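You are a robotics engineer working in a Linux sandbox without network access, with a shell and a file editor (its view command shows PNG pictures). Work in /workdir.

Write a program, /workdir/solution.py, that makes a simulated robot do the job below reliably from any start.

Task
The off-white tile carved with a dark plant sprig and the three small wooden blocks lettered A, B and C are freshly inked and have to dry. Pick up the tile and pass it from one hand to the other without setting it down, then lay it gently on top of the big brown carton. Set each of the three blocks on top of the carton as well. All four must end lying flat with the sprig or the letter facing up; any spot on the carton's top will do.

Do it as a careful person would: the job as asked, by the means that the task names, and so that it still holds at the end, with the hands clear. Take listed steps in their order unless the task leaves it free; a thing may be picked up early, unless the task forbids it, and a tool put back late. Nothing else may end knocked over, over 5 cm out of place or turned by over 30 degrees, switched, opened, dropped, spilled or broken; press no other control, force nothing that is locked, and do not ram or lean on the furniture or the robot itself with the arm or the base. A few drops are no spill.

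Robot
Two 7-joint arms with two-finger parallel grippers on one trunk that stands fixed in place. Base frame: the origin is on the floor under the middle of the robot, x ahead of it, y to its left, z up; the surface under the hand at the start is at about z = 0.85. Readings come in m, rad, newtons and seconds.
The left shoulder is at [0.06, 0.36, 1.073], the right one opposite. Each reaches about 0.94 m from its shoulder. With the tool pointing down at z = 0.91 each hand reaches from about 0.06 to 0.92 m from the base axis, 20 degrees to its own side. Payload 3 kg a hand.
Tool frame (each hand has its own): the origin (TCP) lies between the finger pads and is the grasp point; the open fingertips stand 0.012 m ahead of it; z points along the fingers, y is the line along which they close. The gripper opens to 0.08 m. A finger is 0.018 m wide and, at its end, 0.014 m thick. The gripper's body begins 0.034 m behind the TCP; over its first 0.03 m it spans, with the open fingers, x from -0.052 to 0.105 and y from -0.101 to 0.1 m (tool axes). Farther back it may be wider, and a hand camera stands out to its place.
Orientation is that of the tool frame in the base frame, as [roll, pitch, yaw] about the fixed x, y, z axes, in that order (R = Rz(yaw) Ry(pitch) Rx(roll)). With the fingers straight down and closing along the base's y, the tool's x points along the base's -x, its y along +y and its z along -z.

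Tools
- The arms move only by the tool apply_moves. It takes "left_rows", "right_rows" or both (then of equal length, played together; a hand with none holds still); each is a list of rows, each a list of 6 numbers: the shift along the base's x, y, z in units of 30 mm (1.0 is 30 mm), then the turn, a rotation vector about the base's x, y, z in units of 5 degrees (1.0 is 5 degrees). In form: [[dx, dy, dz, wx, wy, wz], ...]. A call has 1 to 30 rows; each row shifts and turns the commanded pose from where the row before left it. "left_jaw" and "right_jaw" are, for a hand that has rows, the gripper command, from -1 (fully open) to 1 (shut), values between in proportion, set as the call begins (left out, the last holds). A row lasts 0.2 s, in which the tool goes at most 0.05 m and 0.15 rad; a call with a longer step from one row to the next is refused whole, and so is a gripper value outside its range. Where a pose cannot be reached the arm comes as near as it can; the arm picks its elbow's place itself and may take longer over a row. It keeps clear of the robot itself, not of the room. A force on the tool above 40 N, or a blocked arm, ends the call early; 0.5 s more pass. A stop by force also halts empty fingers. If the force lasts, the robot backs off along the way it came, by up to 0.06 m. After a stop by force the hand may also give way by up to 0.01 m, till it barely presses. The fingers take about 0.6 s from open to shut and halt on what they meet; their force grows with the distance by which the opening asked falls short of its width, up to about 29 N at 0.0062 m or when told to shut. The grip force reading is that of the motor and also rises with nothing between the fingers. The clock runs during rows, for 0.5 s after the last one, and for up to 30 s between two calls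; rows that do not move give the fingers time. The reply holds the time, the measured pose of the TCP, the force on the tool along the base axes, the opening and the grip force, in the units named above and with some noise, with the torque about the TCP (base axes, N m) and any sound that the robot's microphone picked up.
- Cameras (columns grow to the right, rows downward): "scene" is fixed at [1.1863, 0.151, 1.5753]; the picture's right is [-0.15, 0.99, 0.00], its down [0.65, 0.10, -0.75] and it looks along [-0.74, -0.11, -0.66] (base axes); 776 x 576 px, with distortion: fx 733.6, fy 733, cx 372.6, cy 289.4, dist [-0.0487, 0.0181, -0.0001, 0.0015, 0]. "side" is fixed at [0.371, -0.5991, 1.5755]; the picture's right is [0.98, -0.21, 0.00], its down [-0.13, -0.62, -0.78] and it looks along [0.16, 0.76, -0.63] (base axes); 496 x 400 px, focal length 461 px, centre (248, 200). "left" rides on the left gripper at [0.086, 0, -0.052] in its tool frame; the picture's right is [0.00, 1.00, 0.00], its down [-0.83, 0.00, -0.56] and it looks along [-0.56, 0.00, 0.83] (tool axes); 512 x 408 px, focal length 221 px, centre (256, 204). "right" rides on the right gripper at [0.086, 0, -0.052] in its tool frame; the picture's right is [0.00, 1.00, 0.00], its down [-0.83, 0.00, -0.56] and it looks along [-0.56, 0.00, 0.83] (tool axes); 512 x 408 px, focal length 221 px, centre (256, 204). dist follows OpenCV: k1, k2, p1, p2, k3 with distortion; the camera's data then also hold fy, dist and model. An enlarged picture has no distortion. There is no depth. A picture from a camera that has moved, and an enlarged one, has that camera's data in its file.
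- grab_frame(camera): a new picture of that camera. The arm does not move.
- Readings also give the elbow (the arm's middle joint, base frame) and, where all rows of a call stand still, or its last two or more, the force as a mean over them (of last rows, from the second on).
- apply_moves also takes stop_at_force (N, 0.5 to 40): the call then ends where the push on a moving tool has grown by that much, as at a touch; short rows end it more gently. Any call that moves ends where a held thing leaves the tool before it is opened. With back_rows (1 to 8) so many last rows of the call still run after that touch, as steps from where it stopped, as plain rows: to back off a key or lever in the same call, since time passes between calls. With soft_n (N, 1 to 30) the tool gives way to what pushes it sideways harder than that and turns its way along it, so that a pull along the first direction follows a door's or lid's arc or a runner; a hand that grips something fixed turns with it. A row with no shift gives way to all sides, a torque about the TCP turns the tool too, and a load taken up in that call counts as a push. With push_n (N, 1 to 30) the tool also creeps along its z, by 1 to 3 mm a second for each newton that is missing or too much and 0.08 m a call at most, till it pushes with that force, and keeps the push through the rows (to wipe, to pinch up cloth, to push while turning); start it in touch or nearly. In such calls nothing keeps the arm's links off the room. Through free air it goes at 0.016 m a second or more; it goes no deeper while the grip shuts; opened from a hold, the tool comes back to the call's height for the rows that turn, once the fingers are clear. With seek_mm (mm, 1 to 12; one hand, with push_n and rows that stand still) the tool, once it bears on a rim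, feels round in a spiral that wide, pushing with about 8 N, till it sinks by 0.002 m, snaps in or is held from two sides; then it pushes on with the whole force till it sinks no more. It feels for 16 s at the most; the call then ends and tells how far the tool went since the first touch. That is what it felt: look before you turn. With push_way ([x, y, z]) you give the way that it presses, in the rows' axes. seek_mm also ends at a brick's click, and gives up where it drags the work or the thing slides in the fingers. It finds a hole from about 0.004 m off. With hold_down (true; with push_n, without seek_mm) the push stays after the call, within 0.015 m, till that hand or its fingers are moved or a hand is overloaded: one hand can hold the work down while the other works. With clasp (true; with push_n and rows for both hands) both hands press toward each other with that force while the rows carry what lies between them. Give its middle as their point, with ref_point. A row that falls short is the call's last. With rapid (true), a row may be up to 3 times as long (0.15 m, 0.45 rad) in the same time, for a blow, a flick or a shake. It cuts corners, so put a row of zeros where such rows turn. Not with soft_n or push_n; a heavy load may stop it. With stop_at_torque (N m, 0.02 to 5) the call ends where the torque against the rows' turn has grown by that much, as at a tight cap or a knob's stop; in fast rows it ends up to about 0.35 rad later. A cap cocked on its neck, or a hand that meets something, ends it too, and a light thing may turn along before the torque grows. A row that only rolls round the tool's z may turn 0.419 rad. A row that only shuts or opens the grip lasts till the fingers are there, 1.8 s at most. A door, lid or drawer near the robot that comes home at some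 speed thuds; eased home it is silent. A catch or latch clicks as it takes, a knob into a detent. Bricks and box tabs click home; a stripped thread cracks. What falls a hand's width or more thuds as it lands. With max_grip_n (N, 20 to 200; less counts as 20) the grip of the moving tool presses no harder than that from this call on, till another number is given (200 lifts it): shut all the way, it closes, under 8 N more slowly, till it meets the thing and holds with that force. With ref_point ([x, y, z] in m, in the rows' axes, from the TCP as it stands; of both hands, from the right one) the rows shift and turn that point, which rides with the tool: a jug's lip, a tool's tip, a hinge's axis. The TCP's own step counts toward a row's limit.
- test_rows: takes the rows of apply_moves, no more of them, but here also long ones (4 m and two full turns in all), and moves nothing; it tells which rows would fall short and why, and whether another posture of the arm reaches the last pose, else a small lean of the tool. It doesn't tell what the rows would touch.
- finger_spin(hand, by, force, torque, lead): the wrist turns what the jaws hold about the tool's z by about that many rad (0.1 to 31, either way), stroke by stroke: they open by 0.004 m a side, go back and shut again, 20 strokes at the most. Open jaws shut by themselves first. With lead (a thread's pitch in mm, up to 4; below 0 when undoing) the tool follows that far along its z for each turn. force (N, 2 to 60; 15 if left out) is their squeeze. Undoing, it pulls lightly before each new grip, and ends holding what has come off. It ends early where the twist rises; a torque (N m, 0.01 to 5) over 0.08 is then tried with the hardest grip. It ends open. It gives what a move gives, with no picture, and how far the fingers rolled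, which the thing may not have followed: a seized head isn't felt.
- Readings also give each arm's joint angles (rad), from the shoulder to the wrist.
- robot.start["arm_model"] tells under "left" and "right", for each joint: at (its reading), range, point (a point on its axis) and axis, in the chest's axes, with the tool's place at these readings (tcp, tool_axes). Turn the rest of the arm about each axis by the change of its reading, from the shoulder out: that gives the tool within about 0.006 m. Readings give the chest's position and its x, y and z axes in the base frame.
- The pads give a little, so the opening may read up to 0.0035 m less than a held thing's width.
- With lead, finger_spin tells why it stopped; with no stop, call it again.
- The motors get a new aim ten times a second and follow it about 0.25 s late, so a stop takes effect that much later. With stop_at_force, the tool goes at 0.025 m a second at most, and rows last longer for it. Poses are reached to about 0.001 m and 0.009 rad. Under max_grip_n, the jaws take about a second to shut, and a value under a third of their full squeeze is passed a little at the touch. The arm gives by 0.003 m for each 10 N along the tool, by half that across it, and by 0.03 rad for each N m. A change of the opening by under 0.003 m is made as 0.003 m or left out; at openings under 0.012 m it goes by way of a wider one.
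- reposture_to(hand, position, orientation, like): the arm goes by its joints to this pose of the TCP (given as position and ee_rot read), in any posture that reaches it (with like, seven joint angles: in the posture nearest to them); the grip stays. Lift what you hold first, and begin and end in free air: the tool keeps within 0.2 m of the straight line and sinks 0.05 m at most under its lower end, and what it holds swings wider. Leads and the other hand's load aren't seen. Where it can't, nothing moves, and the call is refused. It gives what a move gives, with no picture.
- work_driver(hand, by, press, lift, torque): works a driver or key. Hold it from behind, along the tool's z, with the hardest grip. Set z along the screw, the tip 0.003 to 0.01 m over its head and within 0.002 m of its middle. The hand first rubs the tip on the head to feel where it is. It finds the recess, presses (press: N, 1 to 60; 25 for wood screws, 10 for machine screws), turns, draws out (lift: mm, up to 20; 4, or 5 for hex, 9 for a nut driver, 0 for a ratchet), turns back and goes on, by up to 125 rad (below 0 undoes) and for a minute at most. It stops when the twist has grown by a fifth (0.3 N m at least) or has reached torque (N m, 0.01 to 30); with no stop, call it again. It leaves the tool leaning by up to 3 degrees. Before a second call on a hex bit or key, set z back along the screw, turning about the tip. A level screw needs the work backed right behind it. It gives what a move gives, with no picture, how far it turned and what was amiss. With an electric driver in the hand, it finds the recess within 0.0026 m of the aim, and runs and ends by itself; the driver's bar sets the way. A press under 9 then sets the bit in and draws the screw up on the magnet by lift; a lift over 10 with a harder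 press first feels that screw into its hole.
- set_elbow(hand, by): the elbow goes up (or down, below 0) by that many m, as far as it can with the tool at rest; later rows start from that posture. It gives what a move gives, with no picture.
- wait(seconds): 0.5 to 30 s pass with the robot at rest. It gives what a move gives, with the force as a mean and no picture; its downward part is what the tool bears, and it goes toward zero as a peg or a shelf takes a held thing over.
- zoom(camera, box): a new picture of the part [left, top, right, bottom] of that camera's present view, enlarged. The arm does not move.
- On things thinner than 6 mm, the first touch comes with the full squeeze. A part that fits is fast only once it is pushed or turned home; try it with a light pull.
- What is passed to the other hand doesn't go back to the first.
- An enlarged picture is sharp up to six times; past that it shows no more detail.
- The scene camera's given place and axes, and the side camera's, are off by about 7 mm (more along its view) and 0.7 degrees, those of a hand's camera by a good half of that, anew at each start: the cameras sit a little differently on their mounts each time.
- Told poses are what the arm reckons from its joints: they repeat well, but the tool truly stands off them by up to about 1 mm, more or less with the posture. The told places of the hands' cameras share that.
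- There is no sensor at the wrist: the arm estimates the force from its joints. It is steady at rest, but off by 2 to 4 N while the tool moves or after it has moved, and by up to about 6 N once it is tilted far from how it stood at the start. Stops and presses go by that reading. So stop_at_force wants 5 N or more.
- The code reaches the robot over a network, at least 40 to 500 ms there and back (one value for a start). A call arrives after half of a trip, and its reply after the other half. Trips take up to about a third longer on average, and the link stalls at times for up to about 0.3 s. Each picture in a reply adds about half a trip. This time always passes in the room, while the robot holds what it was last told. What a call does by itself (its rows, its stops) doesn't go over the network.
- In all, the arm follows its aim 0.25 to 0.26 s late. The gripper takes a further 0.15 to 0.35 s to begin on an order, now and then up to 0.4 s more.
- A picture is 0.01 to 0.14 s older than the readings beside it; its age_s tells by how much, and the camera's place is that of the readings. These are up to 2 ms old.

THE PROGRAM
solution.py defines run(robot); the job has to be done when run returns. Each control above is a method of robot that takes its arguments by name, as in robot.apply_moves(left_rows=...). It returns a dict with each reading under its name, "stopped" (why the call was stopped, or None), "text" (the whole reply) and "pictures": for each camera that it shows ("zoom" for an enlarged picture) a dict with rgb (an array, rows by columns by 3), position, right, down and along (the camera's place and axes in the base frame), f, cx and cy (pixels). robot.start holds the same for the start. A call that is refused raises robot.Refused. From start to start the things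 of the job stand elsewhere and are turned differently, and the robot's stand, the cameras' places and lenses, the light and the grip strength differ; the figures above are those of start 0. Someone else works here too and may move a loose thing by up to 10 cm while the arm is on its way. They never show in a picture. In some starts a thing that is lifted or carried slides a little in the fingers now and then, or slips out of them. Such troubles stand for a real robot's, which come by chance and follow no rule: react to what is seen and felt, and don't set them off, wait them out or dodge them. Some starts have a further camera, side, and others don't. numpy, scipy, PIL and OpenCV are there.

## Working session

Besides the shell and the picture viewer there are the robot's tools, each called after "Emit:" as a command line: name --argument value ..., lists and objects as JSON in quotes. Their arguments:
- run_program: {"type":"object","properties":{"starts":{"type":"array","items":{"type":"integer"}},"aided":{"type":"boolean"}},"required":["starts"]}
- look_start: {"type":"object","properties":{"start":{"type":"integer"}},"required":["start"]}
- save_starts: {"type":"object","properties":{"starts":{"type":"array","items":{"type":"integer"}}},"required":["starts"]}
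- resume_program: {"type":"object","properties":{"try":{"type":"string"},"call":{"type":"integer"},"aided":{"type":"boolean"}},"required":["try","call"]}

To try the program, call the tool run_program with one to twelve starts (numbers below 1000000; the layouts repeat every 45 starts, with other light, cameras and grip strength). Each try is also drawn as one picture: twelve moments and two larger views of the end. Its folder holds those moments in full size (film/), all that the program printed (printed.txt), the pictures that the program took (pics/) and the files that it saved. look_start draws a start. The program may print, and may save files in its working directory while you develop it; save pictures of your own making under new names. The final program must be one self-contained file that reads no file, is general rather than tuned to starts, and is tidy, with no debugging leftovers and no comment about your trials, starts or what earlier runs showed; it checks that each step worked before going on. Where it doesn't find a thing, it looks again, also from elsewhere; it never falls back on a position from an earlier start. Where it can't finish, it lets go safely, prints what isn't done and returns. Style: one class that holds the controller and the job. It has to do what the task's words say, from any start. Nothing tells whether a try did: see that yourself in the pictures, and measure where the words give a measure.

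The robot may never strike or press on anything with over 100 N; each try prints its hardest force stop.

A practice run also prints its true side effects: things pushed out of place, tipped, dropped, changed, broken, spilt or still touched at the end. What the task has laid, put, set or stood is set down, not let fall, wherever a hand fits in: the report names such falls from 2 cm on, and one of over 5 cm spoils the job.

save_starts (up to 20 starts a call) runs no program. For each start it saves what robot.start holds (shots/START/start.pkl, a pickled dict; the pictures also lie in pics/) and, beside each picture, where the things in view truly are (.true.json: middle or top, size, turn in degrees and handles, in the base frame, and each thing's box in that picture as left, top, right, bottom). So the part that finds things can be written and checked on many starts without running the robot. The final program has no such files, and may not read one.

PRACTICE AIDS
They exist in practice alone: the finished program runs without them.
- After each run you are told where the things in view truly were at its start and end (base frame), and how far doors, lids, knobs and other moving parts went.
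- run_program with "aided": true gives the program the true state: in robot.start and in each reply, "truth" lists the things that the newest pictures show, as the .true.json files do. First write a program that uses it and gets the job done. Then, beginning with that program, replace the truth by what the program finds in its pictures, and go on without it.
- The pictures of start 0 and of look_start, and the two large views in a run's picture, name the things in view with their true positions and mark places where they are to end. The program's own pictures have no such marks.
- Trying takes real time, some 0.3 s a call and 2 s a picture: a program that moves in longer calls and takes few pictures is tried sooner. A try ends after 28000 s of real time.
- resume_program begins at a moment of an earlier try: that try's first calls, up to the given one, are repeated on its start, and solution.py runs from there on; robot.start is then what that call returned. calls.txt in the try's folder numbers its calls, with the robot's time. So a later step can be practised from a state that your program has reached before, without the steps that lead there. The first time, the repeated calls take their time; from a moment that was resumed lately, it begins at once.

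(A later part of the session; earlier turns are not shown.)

```bash
cd /workdir/dev; sed -n 520,1020p job.py
```

```text
    radius = np.hypot(*size[:2]) / 2
    grid = lattice(middle, reach + radius, step)
    fine = lattice(middle, len(grid) * 3 // 2 * step / 3, step / 3)
    slopes = []
    for view in views:
        image = feature(cv2.resize(sample(view, fine), grid.shape[:2], interpolation=cv2.INTER_AREA))
        image = cv2.GaussianBlur(image, (0, 0), 0.7).reshape(*grid.shape[:2], -1)
        slopes.append(np.nan_to_num(np.gradient(image, axis=(1, 0))))
    along_x, along_y = np.swapaxes(slopes, 0, 1)
    xx, xy, yy = (np.mean(pair, -1) for pair in (along_x ** 2, along_x * along_y, along_y ** 2))
    # Each cell's edge as a complex number: its size saturates at 1, its angle is twice the normal's.
    edges = ((xx - yy + 2j * xy) / (xx + yy + 0.03 ** 2)).mean(0)
    cells = lattice(0, radius + step, step)
    fit, box = -np.inf, None
    for yaw in np.arange(-90, 90, np.degrees(step / radius / 1.2)):
        axes = frame(yaw=yaw)[:3, :2]
        u, v = np.moveaxis(np.abs(cells @ axes) - size[:2] / 2, -1, 0)
        kernel = (1 - np.abs(u) / step).clip(0) * (v < 0) - (1 - np.abs(v) / step).clip(0) * (u < 0)
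        aligned = np.real(edges * np.exp(-2j * np.radians(yaw))).astype(np.float32)
        score = cv2.filter2D(aligned, -1, kernel / np.abs(kernel).sum(), borderType=cv2.BORDER_CONSTANT)
        score *= np.all(np.abs(grid - middle) <= reach, -1)
        for point in bears:
            score *= np.all(np.abs((point - grid) @ axes) < size[:2] / 2, -1)
        peak = np.unravel_index(score.argmax(), score.shape)
        if score[peak] > fit:
            fit, box = score[peak], Box(frame(*grid[peak], yaw) @ frame(z=-size[2] / 2), size)
    astride = apply(rim(size, step, step), [[0.002, 0, 0], [-0.002, 0, 0]])

    def misfit(trial):
        shades = np.array([feature(sample(view, apply(trial.pose, astride))) for view in views])
        return -np.nan_to_num(np.sqrt(norm(shades[:, :, 0] - shades[:, :, 1], axis=-1))).mean()

    return polish(misfit, box, step / 2)[0], fit


def fit_edge(view, edge):
    """The frame on the table's edge, moved to where a close view shows that edge."""
    shift, yaw = choices(np.arange(-0.04, 0.04, 0.001), np.arange(-2, 2.1, 0.25))
    trials = edge @ frame(shift, yaw=yaw)
    inner, outer = (sample(view, apply(trials, place(frame(x, np.linspace(-0.2, 0.2, 60)))))
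                    for x in (0.0015, -0.0015))
    return trials[np.nan_to_num((inner - outer) @ [1, 0, -1]).sum(1).argmax()]


def find_sheets(views, table, tile):
    """The pale sheets of paper that lie on the table."""
    grid = lattice(place(top(table)), 0.45, 0.005)
    warm = np.array([warmth(sample(view, grid))[..., 0] for view in views])
    bare = (gap(grid, table, 2) < -0.01) & (gap(grid, tile, 2) > 0.012)
    pale = ((warm < 0.5 * np.nanmedian(warm[:, bare])).sum(0) >= 2) & bare
    pale = cv2.morphologyEx(pale.astype(np.uint8), cv2.MORPH_OPEN, np.ones((7, 7)))
    sheets = []
    for outline in cv2.findContours(pale, cv2.RETR_EXTERNAL, cv2.CHAIN_APPROX_SIMPLE)[0]:
        middle, size, yaw = cv2.minAreaRect(grid[outline[:, 0, 1], outline[:, 0, 0], :2].astype(np.float32))
        sheets.append(Box(frame(*middle, TABLE_TOP, yaw), np.array([*size, 0]) + 0.005))
    return sheets


# ---------------------------------------------------------------- controller and job

class Job:
    """Works step by step from what it knows; a step that goes wrong raises RuntimeError."""

    def __init__(self, robot):
        self.robot = robot
        self.readings = robot.start
        self.models, self.aims, self.mounts, self.resting = {}, {}, {}, {}
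        for hand in OTHER:
            model = {key: np.array(value, float) for key, value in robot.start["arm_model"][hand].items()}
            model["axis"] /= norm(model["axis"], axis=1, keepdims=True)
            for key in ("point", "tcp"):
                model[key] += robot.start["chest position"]
            self.models[hand], self.aims[hand] = model, self.tool(hand)
            (self.resting[hand],), _ = postures_at(model, self.joints(hand)[None], with_lens_at(*LOOKOUTS[hand][-1])[None])
            self.mounts[hand] = np.zeros(3)
            view = self.view(hand, robot.start["pictures"][hand])
            self.mounts[hand] = find_mount(view, self.tool(hand), self.opening(hand))
        self.trunk = [Box(frame(-0.025, 0, 0.37), np.array([0.37, 0.98, 0.74])),
                      Box(frame(-0.17, 0, 1.2), np.array([0.08, 0.08, 1.0])),
                      *(Box(frame(0.06, y, 0.93), np.array([0.15, 0.15, 0.4])) for y in (-0.36, 0.36))]
        self.keep_out = Box(frame(0.8, 0, CARTON_TOP / 2), np.array([1.1, 1.4, CARTON_TOP]))
        self.chance = np.random.default_rng(0)
        self.things = {}
        self.sheets = []
        self.loads = {}     # hand: the held item's name and its pose in the tool frame
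        self.missed = {}    # item: where it was expected when a last look didn't show it
        self.placed = set()  # what a hand has set down on the carton
        self.balked = set()  # hands that fell short on a straight line, and had better change posture

    # ------------------------------------------------------------ moving

    def tool(self, hand):
        pose = frame(*self.readings[f"{hand}_position"])
        pose[:3, :3] = Rotation.from_euler("xyz", self.readings[f"{hand}_ee_rot"]).as_matrix()
        return pose

    def joints(self, hand):
        return np.array(self.readings[f"{hand}_joint angles"], float)

    def opening(self, hand):
        return self.readings[f"{hand}_grip_width"]

    def balls(self, hand):
        return arm_balls(self.models[hand], self.joints(hand)[None], self.opening(hand))

    def command(self, hand, rows, opening=None, **options):
        """Play rows, and tell why they ended early, if they did."""
        if opening is not None:
            options[f"{hand}_jaw"] = float(np.clip(1 - opening / 0.04, -1, 1))
        for first in range(0, len(rows), 30):
            self.readings = self.robot.apply_moves(**{f"{hand}_rows": rows[first:first + 30]}, **options)
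            if self.readings["stopped"]:
                break
        return self.take_stock(hand)

    def take_stock(self, hand):
        """After a move, keep track of the hand and of what it holds, and tell what stopped it."""
        stopped = self.readings["stopped"]
        if stopped or span(self.aims[hand], self.tool(hand), 0.12) > 0.002:
            self.aims[hand] = self.tool(hand)
        if hand in self.loads:
            name, hold = self.loads[hand]
            self.things[name] = Box(self.aims[hand] @ hold, SIZES[name])
            if "left the tool" in (stopped or ""):
                self.readings = self.robot.wait(seconds=1.5)
            if self.opening(hand) < 0.005:
                del self.loads[hand], self.things[name]
                raise RuntimeError(f"{name} slipped out of the {hand} hand")
        return stopped

    def follow(self, hand, poses, pace, **options):
        """Go through poses in straight lines, at most pace metres a row, pausing at each."""
        rows = []
        for goal in poses:
            start, self.aims[hand] = self.aims[hand], goal
            count = int(np.ceil(span(start, goal) / pace - 0.01))
            if count:
                step = np.r_[(place(goal) - place(start)) / 0.03, np.degrees(turn_between(start, goal)) / 5]
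                rows += [(step / count).tolist()] * count + [[0] * 6]
        return self.command(hand, rows or [[0] * 6], **options)

    def move(self, hand, poses, pace=None, **options):
        """Go through poses and make sure that the hand arrives."""
        pace = pace or (0.025 if hand in self.loads else 0.04)
        stopped = self.follow(hand, poses, pace, **options)
        if not stopped and 0.002 < span(self.aims[hand], poses[-1]) < 0.03:
            stopped = self.follow(hand, poses[-1:], pace, **options)
        if stopped:
            raise RuntimeError(f"the {hand} hand was stopped: {stopped}")
        if span(self.tool(hand), poses[-1]) > 0.01:
            self.balked.add(hand)
            raise RuntimeError(f"the {hand} hand fell short")

    def swing(self, hand, posture):
        """Take an arm by its joints to a posture, round whatever is in the way."""
        self.balked.discard(hand)
        for angles in self.plan_swing(hand, posture):
            (self.aims[hand],), wanted, _ = chain(self.models[hand], angles[None])
            turn = Rotation.from_matrix(self.aims[hand][:3, :3]).as_euler("xyz")
            self.readings = self.robot.reposture_to(hand=hand, position=place(self.aims[hand]).tolist(),
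                                                    orientation=turn.tolist(), like=angles.tolist())
            stopped = self.take_stock(hand)
            _, reached, _ = chain(self.models[hand], self.joints(hand)[None])
            if stopped or norm(reached - wanted, axis=2).max() > 0.06:
                raise RuntimeError(f"the {hand} arm didn't take its posture: {stopped or 'out of reach'}")

    def begin(self, hand, plan, opening=None):
        """Go to the first step of a plan."""
        if plan.posture is not None:
            self.swing(hand, plan.posture)
        self.move(hand, plan.route, opening=opening)

    def feel(self, hand, *poses):
        """Go through poses between things, ready to stop at any firm touch."""
        self.move(hand, poses, 0.005, stop_at_force=10)

    def touch_down(self, hand, goal, early):
        """Lower the hand until it bears on something at the goal, or at most early metres above it."""
        self.move(hand, [frame(z=early + 0.004) @ goal], 0.01)
        for _ in range(2):
            stopped = self.follow(hand, [frame(z=-0.008) @ goal], 0.002, stop_at_force=6)
            if stopped and place(self.tool(hand))[2] < place(goal)[2] + early:
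                return
        raise RuntimeError(f"the {hand} hand didn't touch down where expected")

    def grip(self, hand, name, narrowest, widest):
        self.command(hand, [[0] * 6], opening=0)
        if not narrowest - 0.005 < self.opening(hand) < widest + 0.005:
            self.command(hand, [[0] * 6], opening=max(widest, self.opening(hand)) + 0.02)
            raise RuntimeError(f"the {hand} hand didn't get hold of {name}")
        self.loads[hand] = name, inv(self.aims[hand]) @ self.things[name].pose
        self.placed.discard(name)

    def release(self, hand, opening):
        del self.loads[hand]
        self.command(hand, [[0] * 6], opening=opening)

    def back_off(self, hand):
        """Leave whatever the hand may be touching."""
        way = (0, 0, 0.05) if hand in self.loads else -0.05 * self.tool(hand)[:3, 2]
        self.follow(hand, [frame(*way) @ self.aims[hand]], 0.015)

    def rest(self, *hands):
        for hand in sorted(hands, key=lambda hand: -place(self.aims[hand])[2]):
            home = with_lens_at(*LOOKOUTS[hand][-1])
            if span(self.aims[hand], home) > 0.005:
                plan = self.plan(hand, home[None, None], 0.08)
                if plan.posture is not None or np.abs(plan.joints - self.resting[hand]).max() > 0.5:
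                    plan = plan._replace(posture=self.resting[hand], route=[home])
                self.begin(hand, plan, 0.08)

    def travel(self, hand, goals, extra=0.0):
        """Take an empty hand, opened, to the best of some poses in free air."""
        self.begin(hand, self.plan(hand, goals[:, None], 0.08, extra), 0.08)

    # ------------------------------------------------------------ planning

    def surroundings(self, hand, load=None, rival=None):
        """The names of what an arm could hit, the points of its cargo, and a function that tells, for
        joint angles and an opening, how far each ball of the arm is from each of those things."""
        other = OTHER[hand]
        load, hold = load or self.loads.get(hand, (None, None))
        cargo = apply(hold, hull(SIZES[load])) if load else np.zeros((0, 3))
        names, boxes = zip(*[pair for pair in self.things.items() if pair[0] != load],
                           *(("fixed", box) for box in (*self.trunk, self.keep_out)))
        angles, margin = (self.joints(other), 0.023) if rival is None else (rival, 0.028)
        (rivals,), rival_radii = arm_balls(self.models[other], angles[None], self.opening(other))

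        def clearances(joints, opening):
            centres, radii = arm_balls(self.models[hand], joints, opening, cargo)
            gaps = [gap(centres, box) for box in boxes]
            gaps.append((cdist(centres.reshape(-1, 3), rivals) - rival_radii - margin).min(1).reshape(len(joints), -1))
            return (np.stack(gaps, -1) - radii[:, None])[:, 2:]  # the shoulder goes nowhere

        return names, cargo, clearances

    def rate(self, hand, postures, paths, opening, legs, touch="", room=0.001, joints=None, **terms):
        """The cost of following each path from a posture, infinite if it can't be done, and the last angles.

        The first legs lead through free air. In the rest the hand keeps only room from things, and
        doesn't mind the things named in touch. To plan ahead, give the arm's joints, its load or the
        other arm's joints (rival) as they will be.
        """
        model, postures = self.models[hand], postures.copy()
        names, cargo, clearances = self.surroundings(hand, **terms)
        joints = (self.joints(hand) if joints is None else joints)[None]
        paths = np.concatenate([chain(model, postures)[0][:, None], paths], 1)
        limit = np.minimum(0.012, clearances(joints, opening[:1])[0] - 0.001)
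        minded = np.ones(limit.shape, bool)
        least_slack = min(0.08 if "rival" in terms else 0.04, slack_of(model, joints)[0] - 0.02)
        cost = np.zeros(len(paths))
        for leg in range(paths.shape[1] - 1):
            alive = np.flatnonzero(np.isfinite(cost))
            if not len(alive):
                break
            if leg == legs:
                limit = room
                minded[len(minded) - len(cargo):] = False
                minded[:, np.flatnonzero(np.isin(names, touch))] = False
            start, goal, angles = paths[alive, leg], paths[alive, leg + 1], postures[alive]
            least, slack, fine = np.inf, np.inf, norm(turn_between(start, goal), axis=1) < 3
            for tools in between(start, goal, int(span(start, goal).max() / 0.04) + 1):
                before = angles
                angles, error = solve(model, angles, tools)
                fine &= (error < 0.002) & (np.abs(angles - before).max(1) < 0.8)
                slack = np.minimum(slack, slack_of(model, angles))
                least = np.minimum(least, np.where(minded, clearances(angles, opening[alive]), np.inf))
            fine &= (slack > least_slack) & (least > limit).all((1, 2))
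            price = (0.15 * norm(angles - postures[alive], axis=1) + 0.8 * np.exp(-slack.clip(0) / 0.15)
                     + 0.2 * np.exp(-least.clip(0) / 0.008).sum((1, 2)))
            cost[alive] += np.where(fine, price, np.inf)
            postures[alive] = angles
        return cost, postures

    def shaken(self, hand, joints):
        """Joint angles scattered about the given ones."""
        low, high = self.models[hand]["range"].T
        return np.clip(joints + self.chance.normal(0, SCATTER, joints.shape), low + 0.3, high - 0.3)

    def options(self, hand, steps, opening, extra=0.0, **terms):
        """A plan for each sequence of steps, by the best route to its first pose.

        If straight lines lead to none of them, the arm is to swing into another posture first.
        """
        model, joints = self.models[hand], terms.get("joints", self.joints(hand))
        extra, opening = np.broadcast_to(extra, len(steps)), np.broadcast_to(opening, len(steps))
        plans = [Plan(np.inf, i, None, None, steps[i], None) for i in range(len(steps))]
        hopeful = np.isfinite(extra) & (stretch(model, steps).max(1) < 1.01)

        def try_out(tries, route, postures=None):
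            if len(tries):
                starts = np.tile(joints, (len(tries), 1)) if postures is None else postures
                paths = np.concatenate([route, steps[:, 1:]], 1)[tries]
                costs, ends = self.rate(hand, starts, paths, opening[tries], route.shape[1], **terms)
                costs += extra[tries] + 0.15 * norm(starts - joints, axis=1)
                costs += 4 * (hand in self.balked) if postures is None else 2
                for i, cost, start, end in zip(tries, costs, starts, ends):
                    if cost < plans[i].cost:
                        plans[i] = Plan(cost, i, None if postures is None else start, route[i], steps[i], end)

        there = steps[:, 0]
        up, over = aloft(model, chain(model, joints[None])[0]), aloft(model, there)
        for route in (sequence(there), sequence(up, there), sequence(up, over, there)):
            try_out(np.flatnonzero(hopeful & ([plan.cost for plan in plans] > extra + 1.5)), route)
        if hopeful.any() and (hand in self.balked or np.isinf(cheapest(plans).cost)):
            tries = np.repeat(np.flatnonzero(hopeful), 4 + 300 // hopeful.sum())
            seeds = self.shaken(hand, np.tile(self.resting[hand], (len(tries), 1)))
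            postures, error = postures_at(model, seeds, there[tries])
            good = (error < 0.001) & (slack_of(model, postures) > 0.15)
            try_out(tries[good], sequence(there), postures[good])
        return plans

    def plan(self, hand, steps, opening, extra=0.0, **terms):
        best = cheapest(self.options(hand, steps, opening, extra, **terms))
        if np.isinf(best.cost):
            raise RuntimeError(f"no safe way for the {hand} hand")
        return best

    def plan_swing(self, hand, posture):
        """Joint angles in short stages along the shortest clear way to a posture."""
        start, (_, _, clearances) = self.joints(hand), self.surroundings(hand)
        limit = np.minimum(0.03, clearances(np.array([start, posture]), 0.08).min(0) - 0.001)
        middle = (start + posture) / 2
        vias = np.vstack([middle, self.shaken(hand, np.linspace(middle, self.resting[hand], 600))])
        ways = np.concatenate([np.linspace(start, vias, 30, axis=1), np.linspace(vias, posture, 30, axis=1)], 1)
        tracks = place(chain(self.models[hand], ways.reshape(-1, 7))[0]).reshape(len(ways), -1, 3)
        lengths = norm(np.diff(tracks, axis=1), axis=2).sum(1)
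        for i in np.argsort(lengths + 0.2 * norm(np.diff(ways, axis=1), axis=2).sum(1)):
            if lengths[i] < lengths.min() + 0.8 and (clearances(ways[i], 0.08) > limit).all():
                return np.vstack([np.linspace(a, b, 2 + int(np.max(np.abs(b - a) / STAGE)))[1:]
                                  for a, b in ((start, vias[i]), (vias[i], posture))])
        raise RuntimeError(f"no safe way for the {hand} arm to change its posture")

    def clutter(self, support, but):
        """Everything that stands or lies on the table or on the carton, but for the named things."""
        held = [name for name, _ in self.loads.values()]
        under = self.things[support]
        boxes = [upright(box) for name, box in self.things.items() if name not in (*but, *held, support)
                 and place(box.pose)[2] > place(top(under))[2]]
        return boxes + self.sheets * (support == "table") + [self.keep_out]

    def ground(self, point, but):
        """The name of the highest flat thing under a point, other than the one named."""
        tops = [name for name in ("table", "book", "carton", "tile") if name in self.things and name != but
                and gap(point, self.things[name], 2) < 0.003]
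        return max(tops, key=lambda name: place(top(upright(self.things[name])))[2], default=None)

    def support(self, name):
        """What an item lies on, if it is known and not in a hand."""
        if name in self.things and all(name != held for held, _ in self.loads.values()):
            return self.ground(place(self.things[name].pose), name)
        return None

    def margin(self, name):
        """How far the whole of an item lies inside the edges of the carton's top."""
        return -gap(apply(self.things[name].pose, hull(SIZES[name])), self.things["carton"], 2).max()

    # ------------------------------------------------------------ looking

    def view(self, hand, picture):
        pose = frame(*(picture["position"] + self.tool(hand)[:3, :3] @ self.mounts[hand]))
        pose[:3, :3] = np.transpose([picture[axis] for axis in ("right", "down", "along")])
        return View(picture["rgb"].astype(np.float32), pose, picture["f"], np.array([picture["cx"], picture["cy"]]))

    def snap(self, hand):
        """A view from a hand's camera, with the hand itself blanked out."""
        view = self.view(hand, self.robot.grab_frame(camera=hand)["pictures"][hand])
        half = self.opening(hand) / 2
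        finger = [(x, half + y, z) for x in (-0.011, 0.011)
                  for y, z in ((-0.002, 0.013), (0.016, 0.013), (-0.002, -0.01), (0.005, -0.045), (0.03, -0.045))]
        parts = [np.multiply(finger, (1, side, 1)) for side in (1, -1)]
        parts.append([(x, y, -0.033) for x in (-0.05, 0.02) for y in (-0.1, 0.1)])
        for part in parts:
            outline = cv2.convexHull(np.rint(pixels(view, apply(self.tool(hand), part))).astype(np.int32))
            cv2.fillConvexPoly(view.rgb, outline, (np.nan,) * 3)
        if OTHER[hand] in self.loads:
            (centres,), radii = self.balls(OTHER[hand])
            depths = apply(inv(view.pose), centres)[:, 2]
            for at, radius, depth in zip(pixels(view, centres), radii + 0.006, depths):
                if depth > 2 * radius:
                    cv2.circle(view.rgb, np.rint(at).astype(int).tolist(), round(view.focal * radius / depth), (np.nan,) * 3, -1)
        return view

    def viewpoints(self, hand, point, distance, shun):
        """Tool poses for a view of a point and their costs: best from above and unlike shunned views."""
        yaw, tilt, slant = choices(np.arange(-150, 181, 30), (0, 20), (0, 15, 30, 45))
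        lens = place(frame(*point, yaw, -slant) @ frame(z=distance))
        cost = 0.012 * slant + 0.02 * np.maximum(20 - tilt - slant, 0) + 0.003 * np.abs(yaw)
        for view in shun:
            cost += 3 * np.exp(-norm(lens - place(view.pose), axis=1) / 0.08)
        (centres,), radii = self.balls(OTHER[hand])
        for share in np.linspace(0.2, 0.8, 5):
            cost += 50 * np.maximum(0.025 - (cdist(point + share * (lens - point), centres) - radii).min(1), 0)
        carton = self.things["carton"]
        cost += 3 * hidden(point, lens, carton._replace(size=carton.size + [0.04, 0.04, -0.002]))
        useless = hidden(point + [0, 0, 0.002], lens, carton) | (np.abs(tilt + slant - 25) > 26)
        return with_lens_at(*lens.T, yaw, tilt), np.where(useless, np.inf, cost)

    def look_at(self, hand, point, distance):
        self.travel(hand, *self.viewpoints(hand, point, distance, ()))
        return self.snap(hand)

    def look_round(self, point, distance, count=3):
        """Views of a point from one side after another, by the nearer free hand that gets there."""
        views = []
        for hand in sorted(set(OTHER) - set(self.loads), key=lambda hand: norm(point - self.models[hand]["point"][1])):
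            other = OTHER[hand]
            rival = self.joints(other) if other in self.loads else self.resting[other]
            while len(views) < count:
                goals, cost = self.viewpoints(hand, point, distance, views)
                plan = cheapest(self.options(hand, goals[:, None], 0.08, cost, rival=rival))
                if np.isinf(plan.cost):
                    break
                self.rest(*{other} - set(self.loads))
                self.travel(hand, plan.steps)
                views.append(self.snap(hand))
                yield views[-1]

    def trace(self, views, old):
        """An item as its outline shows it close to its last known place, or None."""
        shape = upright(old)
        spots = lattice(place(top(shape)) - [0, 0, shape.size[2]], 0.012, 0.003).reshape(-1, 3)
        yaws = heading(shape.pose) + np.array([-8, 0, 8])
        found, fit = find_outline(views, shape.size, spots, self.things["carton"], yaws)
        return Box(found.pose @ inv(shape.pose) @ old.pose, old.size) if fit > OUTLINE_FIT else None

    def recognise(self, view, name):
        """An item as a view shows it near its last known place, or None."""
        old = self.things[name]
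        if not faces_up(old):
            return self.trace([view], old)
        box, likeness = fit_print(view, name, old, expected=True)
        if likeness < LIKENESS[name]:
            box, likeness = find_print(view, name, place(top(old)), 0.12)
        return Box(frame(*place(box.pose), heading(box.pose)), box.size) if likeness > LIKENESS[name] else None

    def notice(self, view, names):
        """Bring the named items up to date from a view, and tell which of them it shows."""
        seen = []
        for name in names:
            box = self.recognise(view, name)
            if box is None:
                continue
            seen.append(name)
            close = norm(place(view.pose) - place(box.pose)) < 0.36
            if close or span(self.things[name].pose, box.pose, 0.06) > 0.008:
                self.things[name] = box
            for hand, (load, _) in self.loads.items():
                if load == name:
                    self.loads[hand] = name, inv(self.aims[hand]) @ self.things[name].pose
        return seen

    def locate(self, name):
        """Take a close look at an item, from one place after another until it shows."""
        if not any(self.notice(view, [name]) for view in self.look_round(place(self.things[name].pose), 0.25)):
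            raise RuntimeError(f"{name} isn't where it should be")

    def check_carton(self, view):
        """Bring the carton's place up to date from a view."""
        middle = place(top(self.things["carton"]))
        near, far = (find_box([view], SIZES["carton"], middle, reach, 0.006, colour) for reach in (0.01, 0.12))
        box, fit = far if far[1] > near[1] + 0.12 else near
        if fit < 0.25:
            raise RuntimeError("the carton isn't where it was")
        self.things["carton"] = box
        return view

    def look_at_carton(self, hand):
        return self.check_carton(self.look_at(hand, place(top(self.things["carton"])), 0.36))

    def tops(self, name):
        """The flat things that an item might lie on, by name."""
        return {under: upright(self.things[under]) for under in ("table", "carton", "book", "tile")
                if under in self.things and under != name}

    def search(self, views, names):
        """Look for the prints of the named items on every top."""
        for name in names:
            best = LIKENESS[name] + 0.03  # other lettering passes for a print more easily from afar
            for under, box in self.tops(name).items():
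                middle = place(top(box)) + [0, 0, SIZES[name][2]]
                for view in views:
                    if best < LIKENESS[name] + 0.07:
                        found, likeness = find_print(view, name, middle, norm(box.size[:2]) / 2)
                        if (likeness > best and self.ground(place(found.pose), name) == under
                                and not hidden(place(top(found)), place(view.pose), self.things["carton"])):
                            best, self.things[name] = likeness, found

    def search_plain(self, views, examined):
        """Look for the bare wood of missing items that lie on another face, and examine such places."""
        table, carton = self.things["table"], self.things["carton"]
        for name in 2 * self.missing():
            for under, box in self.tops(name).items():
                spots = place(top(box) @ frame(*spots_on(box, 0.004, 0.003)))
                warm = np.array([np.where(hidden(spots + [0, 0, 0.002], place(view.pose), carton), np.nan,
                                          warmth(sample(view, spots[None]))[0, :, 0]) for view in views])
                free = np.min([gap(spots, other, 2) for other in self.clutter(under, ())
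                               if other.size[2] > 0.01], 0) > 0.008
                if box.size[2] == table.size[2]:
                    free &= np.ma.median(np.ma.masked_invalid(warm - np.nanmedian(warm)), 0).filled(0) > 0.08
                free &= cdist(spots, examined).min(1) > 0.03
```

```bash
cd /workdir/dev; sed -n '1020,$p' job.py
```

```text
                free &= cdist(spots, examined).min(1) > 0.03
                if name not in self.things and free.any():
                    shape, fit = find_plain(views, name, spots[free], carton)
                    if fit > OUTLINE_FIT:
                        examined.append(place(top(shape)) - [0, 0, shape.size[2]])
                        self.examine(name, examined[-1])

    def examine(self, name, spot):
        """Find out from close by whether a missing item lies at a spot, which it is, and on which face."""
        alike, views = [other for other in ITEMS if SIZES[other][0] == SIZES[name][0]
                        and not (other in self.things and faces_up(self.things[other]))], []
        for view in self.look_round(spot + [0, 0, 0.015], 0.2):
            views.append(view)
            middle = spot + [0, 0, SIZES[name][2]]
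            other, box, likeness = best_of((other, *find_print(view, other, middle, 0.04, expected=True))
                                           for other in alike)
            if likeness > LIKENESS[name]:
                return self.enter(other, box, name)
        if not views:
            return
        spots = lattice(spot, 0.024, 0.003).reshape(-1, 3)
        shape, fit = find_plain(views, name, spots, self.things["carton"])
        taken = any(gap(place(shape.pose), box) < 0 for box in self.things.values())
        if fit > OUTLINE_FIT and not taken:
            other, box, _ = best_of((other, box, letter_evidence(views, other, box) + 0.01 * (other == name))
                                    for other in alike for box in ways_to_lie(shape, other))
            self.enter(other, box, name)
            print(f"{other} doesn't lie with its print up")

    def enter(self, name, box, spare):
        """Note an item; a block that bore its name only by guess gets the spare name instead."""
        if name in self.things:
            self.things[spare] = self.things[name]
        self.things[name] = box

    def missing(self):
        return [name for name in ITEMS if name not in self.things]

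    def gauge(self, table):
        """Take over a table, with its near edge measured from close by."""
        self.things["table"] = table
        self.keep_out = Box(table.pose @ frame(0, table.size[1] / 2 + 0.35, 0.5), np.array([0.66, 0.2, 2.0]))
        edge = top(table) @ frame(-table.size[0] / 2, 0.1)
        view = self.look_at("left", place(edge @ frame(0.05)), 0.25)
        self.things["table"] = Box(fit_edge(view, edge) @ inv(edge) @ table.pose, table.size)

    def survey(self):
        """Find the furniture and the items afresh."""
        views = {hand: [] for hand in OTHER}
        self.rest(*OTHER)
        for hand, lookouts in LOOKOUTS.items():
            for lookout in lookouts:
                self.travel(hand, with_lens_at(*lookout)[None])
                views[hand].append(self.snap(hand))
            self.rest(hand)
        every = views["left"] + views["right"]
        carton, fit = find_box(views["right"], SIZES["carton"], np.array([0.72, -0.15, CARTON_TOP]), 0.3, 0.006, colour)
        if fit < 0.25:
            raise RuntimeError("the carton isn't to be seen")
        self.things["carton"] = carton
        middle = np.array([0.65, 0, TABLE_TOP])
        book, fit = find_box(every, SIZES["book"], middle + [0, 0, SIZES["book"][2]], 0.35, 0.008, redness)
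        if fit > 0.3:
            self.things["book"] = book
        bears = [place(self.things[name].pose) for name in ("carton", "book") if name in self.things]
        if "table" not in self.things:
            self.gauge(find_box(every, SIZES["table"], middle, 0.15, 0.01, warmth, bears)[0])
        table, tile = self.things["table"], self.things.get("tile")
        self.things = {name: box for name, box in self.things.items() if name not in ITEMS}
        self.search(every, ["tile"])
        if tile and "tile" not in self.things and self.trace(every, tile):
            self.things["tile"] = tile  # a fallen block may cover its print
        self.search(every, BLOCKS)
        examined = [np.zeros(3)]
        self.search_plain(every, examined)
        for point in (*place(top(table) @ frame(*spots_on(table, 0.3, 0.15))), place(top(carton))):
            if self.missing() and gap(point + [0, 0, 0.04], carton) > 0.03:
                more = list(self.look_round(point, 0.33, 2))
                self.search(more, self.missing())
                if more:
                    self.search_plain(more, examined)
        if not self.sheets and "tile" in self.things:
            self.sheets = find_sheets(every, table, self.things["tile"])

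    def missed_again(self, name):
        """Note that a last look didn't bear out an item's place; tell whether that was so there before."""
        before, self.missed[name] = self.missed.get(name), self.things[name].pose
        return before is not None and span(before, self.missed[name], 0.06) < 0.012

    def approach(self, hand, name, plan, opening, watcher):
        """Go up to an item, look at it once more, and fit the plan's steps to it; None if it has moved."""
        planned = self.things[name].pose
        self.begin(hand, plan, opening)
        near = [other for other in ITEMS if other != name and self.support(other) == "table"]
        if name not in self.notice(self.snap(watcher), [name, *near]):
            if not self.missed_again(name):
                raise RuntimeError(f"{name} doesn't show where it was")
        if span(planned, self.things[name].pose, 0.06) > 0.01:
            print(f"{name} has moved")
            return None
        return self.things[name].pose @ inv(planned) @ plan.steps

    # ------------------------------------------------------------ the tile

    def pinch_options(self, tiles, room, skews):
        """For each pose of the tile on the table, the right hand's best plan to pinch it."""
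        way, skew = choices(np.arange(0, 360, 5), skews)
        grips = pinches(tiles, way, skew)
        ready, drawn_in = grips @ frame(z=-0.045), grips @ frame(z=0.03)
        steps = sequence(frame(z=0.15) @ ready, ready, grips, frame(z=0.03) @ grips, frame(z=0.05) @ drawn_in,
                         frame(z=0.15) @ drawn_in)
        tips = gap(apply(grips, TIPS), self.things["table"], 2).min(-1)
        behind = apply(inv(grips) @ tiles[:, None], place(rim(SIZES["tile"], 0.1)))[..., 2].min(-1)
        extra = 0.012 * np.abs(way % 180 - 90) + 0.02 * np.abs(skew) + 100 * np.maximum(0.012 - tips, 0)
        extra[(tips < room) | (behind < -0.027)] = np.inf
        plans = self.options("right", steps.reshape(-1, *steps.shape[2:]), PINCH_OPENING, extra.ravel(),
                             touch="tile", room=0.002, rival=self.resting["left"])
        return [cheapest(plans[i:i + len(way)]) for i in range(0, len(plans), len(way))]

    def push_tracks(self, tile):
        """Ways over the table (start, via, end) that leave the tile ready to be pinched, and costs."""
        table = self.things["table"]
        inside, along = choices((0.015, 0.02, 0.026), np.arange(-0.1, 0.21, 0.02))
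        spots = place(top(table) @ frame(inside - table.size[0] / 2, along, tile.size[2] / 2))
        ends = frame(*spots.T, heading(tile.pose))
        free = footprint_gaps(ends, tile.size, self.clutter("table", ITEMS)).min(1) > 0.008
        ends, inside = ends[free], inside[free]
        for skews in ([0], [-20, 20]):
            worth = [plan.cost for plan in self.pinch_options(ends, 0.008, skews)] + 60 * (0.026 - inside)
            if np.isfinite(worth).any():
                break
        vias = place(top(table) @ frame(*spots_on(table, 0.03, 0.04), tile.size[2] / 2))
        vias = vias[np.abs(norm(vias - place(tile.pose), axis=1) - 0.12) < 0.1]
        end, via = choices(np.flatnonzero(np.isfinite(worth)), np.arange(len(vias) + 1))
        vias = frame(*np.vstack([place(tile.pose), vias]).T, heading(tile.pose))
        tracks = sequence(tile.pose, vias[via], ends[end])
        return tracks, worth[end] + 4 * norm(np.diff(place(tracks), axis=1), axis=2).sum(1) + 2 * (via > 0)

    def push_gaps(self, tracks, boxes):
        """For each track and box, by how much the tile and the pushing fingers stay clear of the box."""
        size, tall = SIZES["tile"], np.array([box.size[2] > 0.01 for box in boxes])
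        wanted = np.minimum(0.008, footprint_gaps(tracks[0, 0], size, boxes) - 0.002)
        gaps = []
        for start, goal in zip(tracks.swapaxes(0, 1), tracks.swapaxes(0, 1)[1:]):
            tools, opening = pushers(start, goal)
            fingers = tools[:, None] @ frame(-0.006, (opening[:, None] / 2 + 0.007) * [1, -1])
            counts = tall & (span(start, goal) > 0.001)[:, None]
            for poses in (start, *between(start, goal, 10)):
                gaps.append(footprint_gaps(poses, size, boxes) - wanted)
                to_fingers = [gap(place(poses[:, None] @ fingers), box, 2).min(1) for box in boxes]
                gaps.append(np.where(counts, np.transpose(to_fingers) - 0.02, 1))
        return np.min(gaps, 0)

    def push_tile(self):
        """Clear the tile's best way to the table's edge, or push it along one leg of that way."""
        tile = upright(self.things["tile"])
        blocks = {name: self.things.pop(name) for name in BLOCKS if self.support(name) in ("table", "tile")}
        try:
            tracks, cost = self.push_tracks(tile)
        finally:
            self.things.update(blocks)
        if not len(tracks):
            raise RuntimeError("no place at the table's edge to pinch the tile")
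        gaps = self.push_gaps(tracks, [*map(upright, blocks.values()), *self.clutter("table", ITEMS)])
        blocked = gaps[:, :len(blocks)] < 0
        cost = cost + 0.5 * np.exp(-gaps.clip(0) / 0.01).sum(1) + 8 * blocked.sum(1)
        cost[gaps[:, len(blocks):].min(1) < 0] = np.inf
        best = np.argsort(cost)[:30]
        if blocked[best[0]].any():
            lane = [Box(poses[0], tile.size + [0.04, 0.04, 0]) for leg in (0, 1)
                    for poses in between(tracks[best[:1], leg], tracks[best[:1], leg + 1], 6)]
            return self.pick_block([name for name, hit in zip(blocks, blocked[best[0]]) if hit], lane)
        best = best[~blocked[best].any(1)]
        start, via, end = tracks[best].swapaxes(0, 1)
        self.push(tile.pose, np.where((span(start, via) > 0.001)[:, None, None], via, end), cost[best])

    def push(self, start, goals, cost):
        """Push the tile by its rim, with two fingers, to the best of some goals."""
        goal, facing, lean = choices(np.arange(len(goals)), (0, 180), (0, 20, 65))
        tools, opening = pushers(start, goals[goal])
        leaning = frame(-0.003 * (lean > 0), 0, 0.0014 * (lean > 0), pitch=-lean) @ frame(yaw=facing) @ DOWN
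        behind, touching = (tools @ frame(-way) @ leaning for way in (0.011, 0))
        steps = sequence(frame(z=HOVER) @ start @ behind, start @ behind, start @ touching,
                         goals[goal] @ touching, goals[goal] @ behind, frame(z=HOVER) @ goals[goal] @ behind)
        extra = cost[goal] + 1.5 * (lean > 0) + np.where(facing, 0, np.where(lean < 45, 0.5, np.inf))
        plans = {hand: cheapest(self.options(hand, steps, opening, extra, touch="tile", rival=self.resting[other]))
                 for hand, other in OTHER.items()}
        hand = "left" if plans["left"].cost < plans["right"].cost + 1 else "right"
        choice = plans[hand].choice
        self.rest(OTHER[hand])
        plan = self.plan(hand, steps[[choice]], opening[choice], extra[choice], touch="tile")
        steps = self.approach(hand, "tile", plan, opening[choice], hand)
        if steps is None:
            return
        self.move(hand, [frame(z=0.02) @ steps[1]], 0.02)
        self.feel(hand, *steps[1:3])
        self.shove(hand, plan.steps[3])
        self.move(hand, self.aims[hand] @ inv(plan.steps[3]) @ plan.steps[4:], 0.02)
        if not self.notice(self.snap(hand), ["tile"]):
            self.locate("tile")

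    def shove(self, hand, goal):
        """Take the fingers at the tile's rim to a goal, as long as looks show the tile in front of them."""
        hold, way = inv(self.aims[hand]) @ self.things["tile"].pose, place(goal) - place(self.aims[hand])
        for rest in (0.04, 0) if norm(way) > 0.06 else (0,):
            seen = self.trace([self.snap(hand)], self.things["tile"])
            there = seen is not None and span(seen.pose, self.things["tile"].pose, 0.06) < 0.008
            if not there and not self.missed_again("tile"):
                return
            self.feel(hand, frame(*-rest * way / norm(way)) @ goal)
            self.things["tile"] = Box(self.aims[hand] @ hold, SIZES["tile"])

    def pick_tile(self):
        """Pinch the tile with the right hand if it overhangs enough, or else push it there."""
        plan, = self.pinch_options(upright(self.things["tile"]).pose[None], 0.005, (0, -20, 20))
        if np.isinf(plan.cost):
            return self.push_tile()
        self.rest("left")
        plan = self.plan("right", plan.steps[None], PINCH_OPENING, touch="tile", room=0.002)
        steps = self.approach("right", "tile", plan._replace(route=[*plan.route, plan.steps[1]]), PINCH_OPENING, "left")
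        if steps is None:
            return
        self.feel("right", steps[2])
        self.grip("right", "tile", 0.012, 0.012)
        self.move("right", steps[3:])

    def taking_steps(self, giver):
        """The left hand's ways to take the tile by an end from the right hand's pose, and their costs."""
        end, skew = choices((90, -90), (-40, -28, -15, 0, 15, 28, 40))
        grips = pinches(giver @ self.loads["right"][1], end + skew)
        apart = norm(place(grips) - place(giver), axis=-1) > 0.055
        return sequence(grips @ frame(z=-0.06), grips), np.where(apart, 0.03 * np.abs(skew), np.inf)

    def plan_giving(self):
        """Plan where the right hand offers the tile, rolled over on the way if its print is down."""
        hold = self.loads["right"][1]
        givers = frame(*choices((0.32, 0.38, 0.44), (-0.04, 0.03, 0.1), (1.05, 1.12), (-15, 0, 15, 30))) @ LEVEL
        rolled = (LEVEL @ hold)[2, 2] < 0
        roll = [-180 * rolled] if faces_up(self.things["tile"]) else [0, -90, -180]
        steps = givers[:, None] @ frame(yaw=[*roll, roll[-1]], z=[0] * len(roll) + [-0.05])
        middles = place(steps[:, -2] @ hold)
        bare = np.min([-gap(middles, self.things["table"], 2),
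                       *(gap(middles, box, 2) for box in self.clutter("table", ()) if box.size[2] > 0.01)], 0)
        givings = [plan for plan in self.options("right", steps, 0.012, 10 * np.maximum(0.1 - bare, 0))
                   if np.isfinite(plan.cost)]
        best, least = None, np.inf
        for giving in sorted(givings, key=lambda plan: plan.cost):
            if giving.cost + 2 < least:
                steps, extra = self.taking_steps(giving.steps[-2])
                taking = cheapest(self.options("left", steps, PINCH_OPENING, extra, touch="tile", rival=giving.joints))
                if giving.cost + taking.cost < least:
                    best, least = giving, giving.cost + taking.cost
        if best is None:
            raise RuntimeError("no place to pass the tile")
        return best

    def hand_over(self):
        """Bring the tile over the table, where the left hand takes it from the right."""
        giving = self.plan_giving()
        self.begin("right", giving._replace(route=[*giving.route, *giving.steps[1:-1]]))
        self.locate("tile")
        steps, extra = self.taking_steps(self.aims["right"])
        plan = self.plan("left", steps, PINCH_OPENING, extra, touch="tile")
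        self.begin("left", plan, PINCH_OPENING)
        self.feel("left", plan.steps[1])
        self.grip("left", "tile", 0.012, 0.012)
        self.release("right", PINCH_OPENING)
        self.back_off("right")
        self.command("left", [[0] * 6])

    def plan_laying(self, hand, support):
        """Plan to lay the held tile over the edge of a top, with the lower finger just outside."""
        box, hold = self.things[support], self.loads[hand][1]
        edges = box.pose @ rim(box.size, 0.025, 0.05)
        edge, skew = choices(np.arange(len(edges)), (-35, -25, -15, 0, 15, 25, 35))
        tools = frame(z=SIZES["tile"][2] / 2, yaw=skew) @ LEVEL @ inv(frame(*place(hold)))
        inset = -apply(tools, TIPS)[..., 0].max(1) - 0.009
        tools = edges[edge] @ frame(inset) @ tools
        free = footprint_gaps(tools @ hold, SIZES["tile"], self.clutter(support, ["tile"])).min(1) > 0.02
        inside = -gap(place(tools @ hold), box, 2)
        extra = np.where(free & (inside > 0.012), 0.02 * np.abs(skew) + 100 * np.maximum(0.025 - inside, 0), np.inf)
        steps = sequence(frame(z=0.04) @ tools, tools, tools @ frame(z=-0.04))
        far = norm(place(tools) - self.models[hand]["point"][1], axis=1)
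        return self.plan(hand, steps, PINCH_OPENING, extra + 10 * far, room=0.003)

    def lay_down(self, hand, plan):
        self.begin(hand, plan)
        self.touch_down(hand, plan.steps[1], 0.008)
        self.release(hand, PINCH_OPENING)
        self.move(hand, plan.steps[2:], 0.01)

    def lay_tile(self):
        """Lay the tile on the carton with the left hand, while the right hand's camera watches."""
        self.look_at_carton("right")
        self.begin("left", self.plan_laying("left", "carton"))
        if not self.notice(self.check_carton(self.snap("right")), ["tile"]):
            self.locate("tile")
        self.lay_down("left", self.plan_laying("left", "carton"))
        self.settle("tile", "carton")
        self.placed.add("tile")
        if not self.notice(self.snap("right"), ["tile"]):
            self.locate("tile")

    def settle(self, name, support):
        """Note that an item now lies flat on a top."""
        x, y, _ = place(self.things[name].pose)
        z = place(top(self.things[support]))[2] + SIZES[name][2] / 2
        self.things[name] = Box(frame(x, y, z, heading(self.things[name].pose)), SIZES[name])

    def push_tile_in(self):
        """Push the tile until all of it lies on the carton."""
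        tile, carton = upright(self.things["tile"]), self.things["carton"]
        yaw, way = choices(np.arange(0, 360, 15), np.arange(0.01, 0.13, 0.005))
        goals = tile.pose @ frame(yaw=yaw) @ frame(way, yaw=-yaw)
        margin = -gap(apply(goals, hull(tile.size)), carton, 2).max(1)
        free = footprint_gaps(goals, tile.size, self.clutter("carton", ["tile"])).min(1) > 0.005
        cost = np.where(free & (margin > 0.004), 150 * np.maximum(0.016 - margin, 0) + 20 * way, np.inf)
        best = np.argsort(cost)[:40]
        self.push(tile.pose, goals[best], cost[best])

    # ------------------------------------------------------------ the blocks

    def plan_setting(self, hand, name, hold, opening, lane, **terms):
        """The best plan to set a block on the carton or, given a lane to keep free, on the table."""
        support = "carton" if lane is None else "table"
        box = self.things[support]
        tools, tipping, facing = settings(hold, SIZES[name])
        costs = setting_costs(hold, SIZES[name])
        if lane is None:
            costs[(tipping > 3) | (facing < 1)] = np.inf
        spots = place(top(box) @ frame(*spots_on(box, box.size[0] / 16, 0.03)))
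        spot, yaw, lean = choices(np.arange(len(spots)), np.arange(0, 360, 30), np.flatnonzero(costs <= costs.min() + 1.2))
        tools = frame(*spots[spot].T, yaw) @ tools[lean]
        points = apply(tools @ hold, hull(SIZES[name]))
        free = np.min([gap(points, other, 2).min(1) for other in self.clutter(support, [name]) + (lane or [])], 0)
        margin = -gap(points, box, 2).max(1)
        far = np.max([norm(spots - self.models[user]["point"][1], axis=1) for user in ([hand] if lane is None else OTHER)], 0)
        wanted = 0.04 if lane is None else INLAND
        cost = (60 * np.maximum(0.03 - free, 0) + 30 * np.maximum(wanted - margin, 0) + 3 * far[spot] + costs[lean]
                + 40 * np.maximum(stretch(self.models[hand], tools) - 0.96, 0))
        if lane is not None:
            cost += 1.5 * self.chance.random(360)[yaw]  # so that a block doesn't keep lying the same awkward way
        cost[(free < 0.008) | (margin < 0.008)] = np.inf
        best = np.argsort(cost)[np.r_[:100, 100:1000:10]]
        return cheapest(self.options(hand, sequence(frame(z=0.045) @ tools, tools)[best], opening, cost[best],
                                     touch=name, load=(name, hold), **terms))

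    def grasp_options(self, hand, name, cramped):
        """For each lean of the hand, its best plan to grip a block by two sides, with the jaws' opening.

        In a cramped place the jaws may also come skew to the block, or take it off its middle.
        """
        block, shape = self.things[name], upright(self.things[name])
        leans = LEANS[:4] if faces_up(block) and not cramped else LEANS
        skews, shifts = ((0, -15, 15, -30, 30, -42, 42), (0, 0.008)) if cramped else (0, 0)
        lean, yaw, skew, shift = choices(leans, (0, 90, 180, -90), skews, shifts)
        aside = 0.012 * np.sin(np.radians(lean)) + shift * np.sign(lean)
        square, grips = (shape.pose @ frame(yaw=turn) @ frame(aside, 0, 0.006, 0, lean) @ DOWN
                         for turn in (yaw, yaw + skew))
        opening = np.where(skew, 0.08, np.where(yaw % 180, *shape.size[:2]) + 0.022)
        extra = (0.03 * np.abs(lean) + 0.05 * np.abs(skew) + 150 * shift + 4 * norm(place(grips) - self.models[hand]["point"][1], axis=1)
                 + [setting_costs(hold, block.size).min() for hold in inv(square) @ block.pose])
        plans = self.options(hand, sequence(frame(z=HOVER) @ grips, grips, frame(z=HOVER) @ grips), opening,
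                             extra, touch=name, rival=self.resting[OTHER[hand]])
        best = [cheapest([plans[i] for i in np.flatnonzero(lean == value)]) for value in np.unique(lean)]
        return [Grasp(hand, name, plan, opening[plan.choice], inv(square[plan.choice]) @ block.pose)
                for plan in best if np.isfinite(plan.cost)]

    def pick_block(self, names, lane=None):
        """Move a block to the carton, or else over the table: to turn it, into reach, or out of a lane."""
        for cramped in (False, True):
            grasps = [grasp for name in names for hand in OTHER for grasp in self.grasp_options(hand, name, cramped)]
            for keep_free in ([None, []] if lane is None else [lane]):
                for grasp in sorted(grasps, key=lambda grasp: grasp.plan.cost):
                    setting = self.plan_setting(grasp.hand, grasp.name, grasp.hold, grasp.opening, keep_free,
                                                joints=grasp.plan.joints, rival=self.resting[OTHER[grasp.hand]])
                    if setting.cost < (9 if keep_free is None else np.inf):
                        return self.move_block(grasp, keep_free)
        raise RuntimeError(f"no way to move {' or '.join(names)}")

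    def move_block(self, grasp, lane):
        hand, name, plan, opening, hold = grasp
        self.rest(OTHER[hand])
        plan = self.plan(hand, plan.steps[None], opening, touch=name)
        steps = self.approach(hand, name, plan, opening, hand)
        if steps is None:
            return
        self.move(hand, [frame(z=0.035) @ steps[1]], 0.02)
        self.feel(hand, steps[1])
        self.grip(hand, name, np.abs(hold[1, :3]) @ SIZES[name], opening - 0.022)
        self.loads[hand] = name, hold
        self.move(hand, steps[2:])
        self.draw_in(hand)
        self.set_block(hand, lane)

    def draw_in(self, hand):
        """Take a lifted block away from the table's edges before it goes any higher."""
        goals = frame(*choices(*[np.linspace(-0.12, 0.12, 9)] * 2)) @ self.aims[hand]
        cost, _ = self.rate(hand, np.tile(self.joints(hand), (len(goals), 1)), goals[:, None],
                            np.full(len(goals), self.opening(hand)), 1)
        cost += 20 * np.maximum(INLAND + gap(place(goals), self.things["table"], 2), 0)
        cost += 8 * span(self.aims[hand], goals)
        if np.isfinite(cost.min()) and span(self.aims[hand], goals[cost.argmin()]) > 0.01:
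            self.move(hand, [goals[cost.argmin()]])

    def set_block(self, hand, lane):
        name, hold = self.loads[hand]
        opening = self.opening(hand) + 0.022
        plan = self.plan_setting(hand, name, hold, opening, lane)
        if np.isinf(plan.cost) and lane is None:
            return self.set_block(hand, [])
        if np.isinf(plan.cost):
            raise RuntimeError(f"no place to set {name} down")
        self.begin(hand, plan)
        self.touch_down(hand, plan.steps[1], 0.015)
        self.release(hand, opening)
        upturned = not faces_up(self.things[name])
        self.settle(name, "carton" if lane is None else "table")
        if lane is None:
            self.placed.add(name)
        self.move(hand, plan.steps[:1], 0.02)
        if upturned or not self.notice(self.snap(hand), [name]):
            self.examine(name, place(self.things.pop(name).pose) - [0, 0, SIZES[name][2] / 2])

    # ------------------------------------------------------------ the job

    def astray(self, name):
        return self.support(name) != "carton" or self.margin(name) < 0

    def undone(self):
        return [name for name in ITEMS if name not in self.placed or self.astray(name) or not faces_up(self.things[name])]

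    def inspect(self):
        """Look over the carton with both hands clear of it."""
        self.rest("left")
        seen = self.notice(self.look_at_carton("right"), ITEMS)
        for name in ITEMS:
            if name not in seen:
                self.locate(name)

    def step(self):
        """Do what is next, and tell whether anything is left to do."""
        carrying = {name: hand for hand, (name, _) in self.loads.items()}
        blocks = [name for name in self.undone() if name in BLOCKS and name in self.things]
        if carrying.get("tile") == "right":
            self.hand_over()
        elif "tile" in carrying:
            self.lay_tile()
        elif carrying:
            self.set_block(*carrying.values(), [])
        elif self.support("tile") == "table":
            self.pick_tile()
        elif self.support("tile") == "carton" and self.astray("tile"):
            self.push_tile_in()
        elif blocks:
            self.pick_block(blocks)
        elif self.missing():
            raise RuntimeError(f"{' and '.join(self.missing())} can't be found")
        else:
            self.inspect()
            return any(name in BLOCKS or self.astray(name) for name in self.undone())
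        return True

    def let_go(self, hand):
        """Put what a hand still holds back on the table, and bring the hand to rest."""
        if hand in self.loads and self.loads[hand][0] == "tile":
            self.lay_down(hand, self.plan_laying(hand, "table"))
        elif hand in self.loads:
            self.set_block(hand, [])
        self.rest(hand)

    def work(self):
        troubles, handled, stale = 0, 0, True
        for _ in range(5 * PATIENCE):
            try:
                if handled < troubles:
                    handled = troubles
                    for hand in OTHER:
                        if place(self.tool(hand))[2] < CARTON_TOP + 0.04:
                            self.back_off(hand)
                if stale and not self.loads:
                    self.survey()
                    stale = False
                if not self.step():
                    break
            except (RuntimeError, self.robot.Refused) as trouble:
                print(f"Trouble: {trouble}")
                self.aims = {hand: self.tool(hand) for hand in OTHER}
                troubles, stale = troubles + 1, True
                if troubles == PATIENCE:
                    break
        for hand in OTHER:
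            try:
                self.let_go(hand)
            except (RuntimeError, self.robot.Refused) as trouble:
                print(f"Trouble: {trouble}")
        undone = self.undone() if "carton" in self.things else ITEMS
        print(f"Not on the carton as asked: {', '.join(undone)}" if undone else "All four lie on the carton.")


def run(robot):
    Job(robot).work()
```

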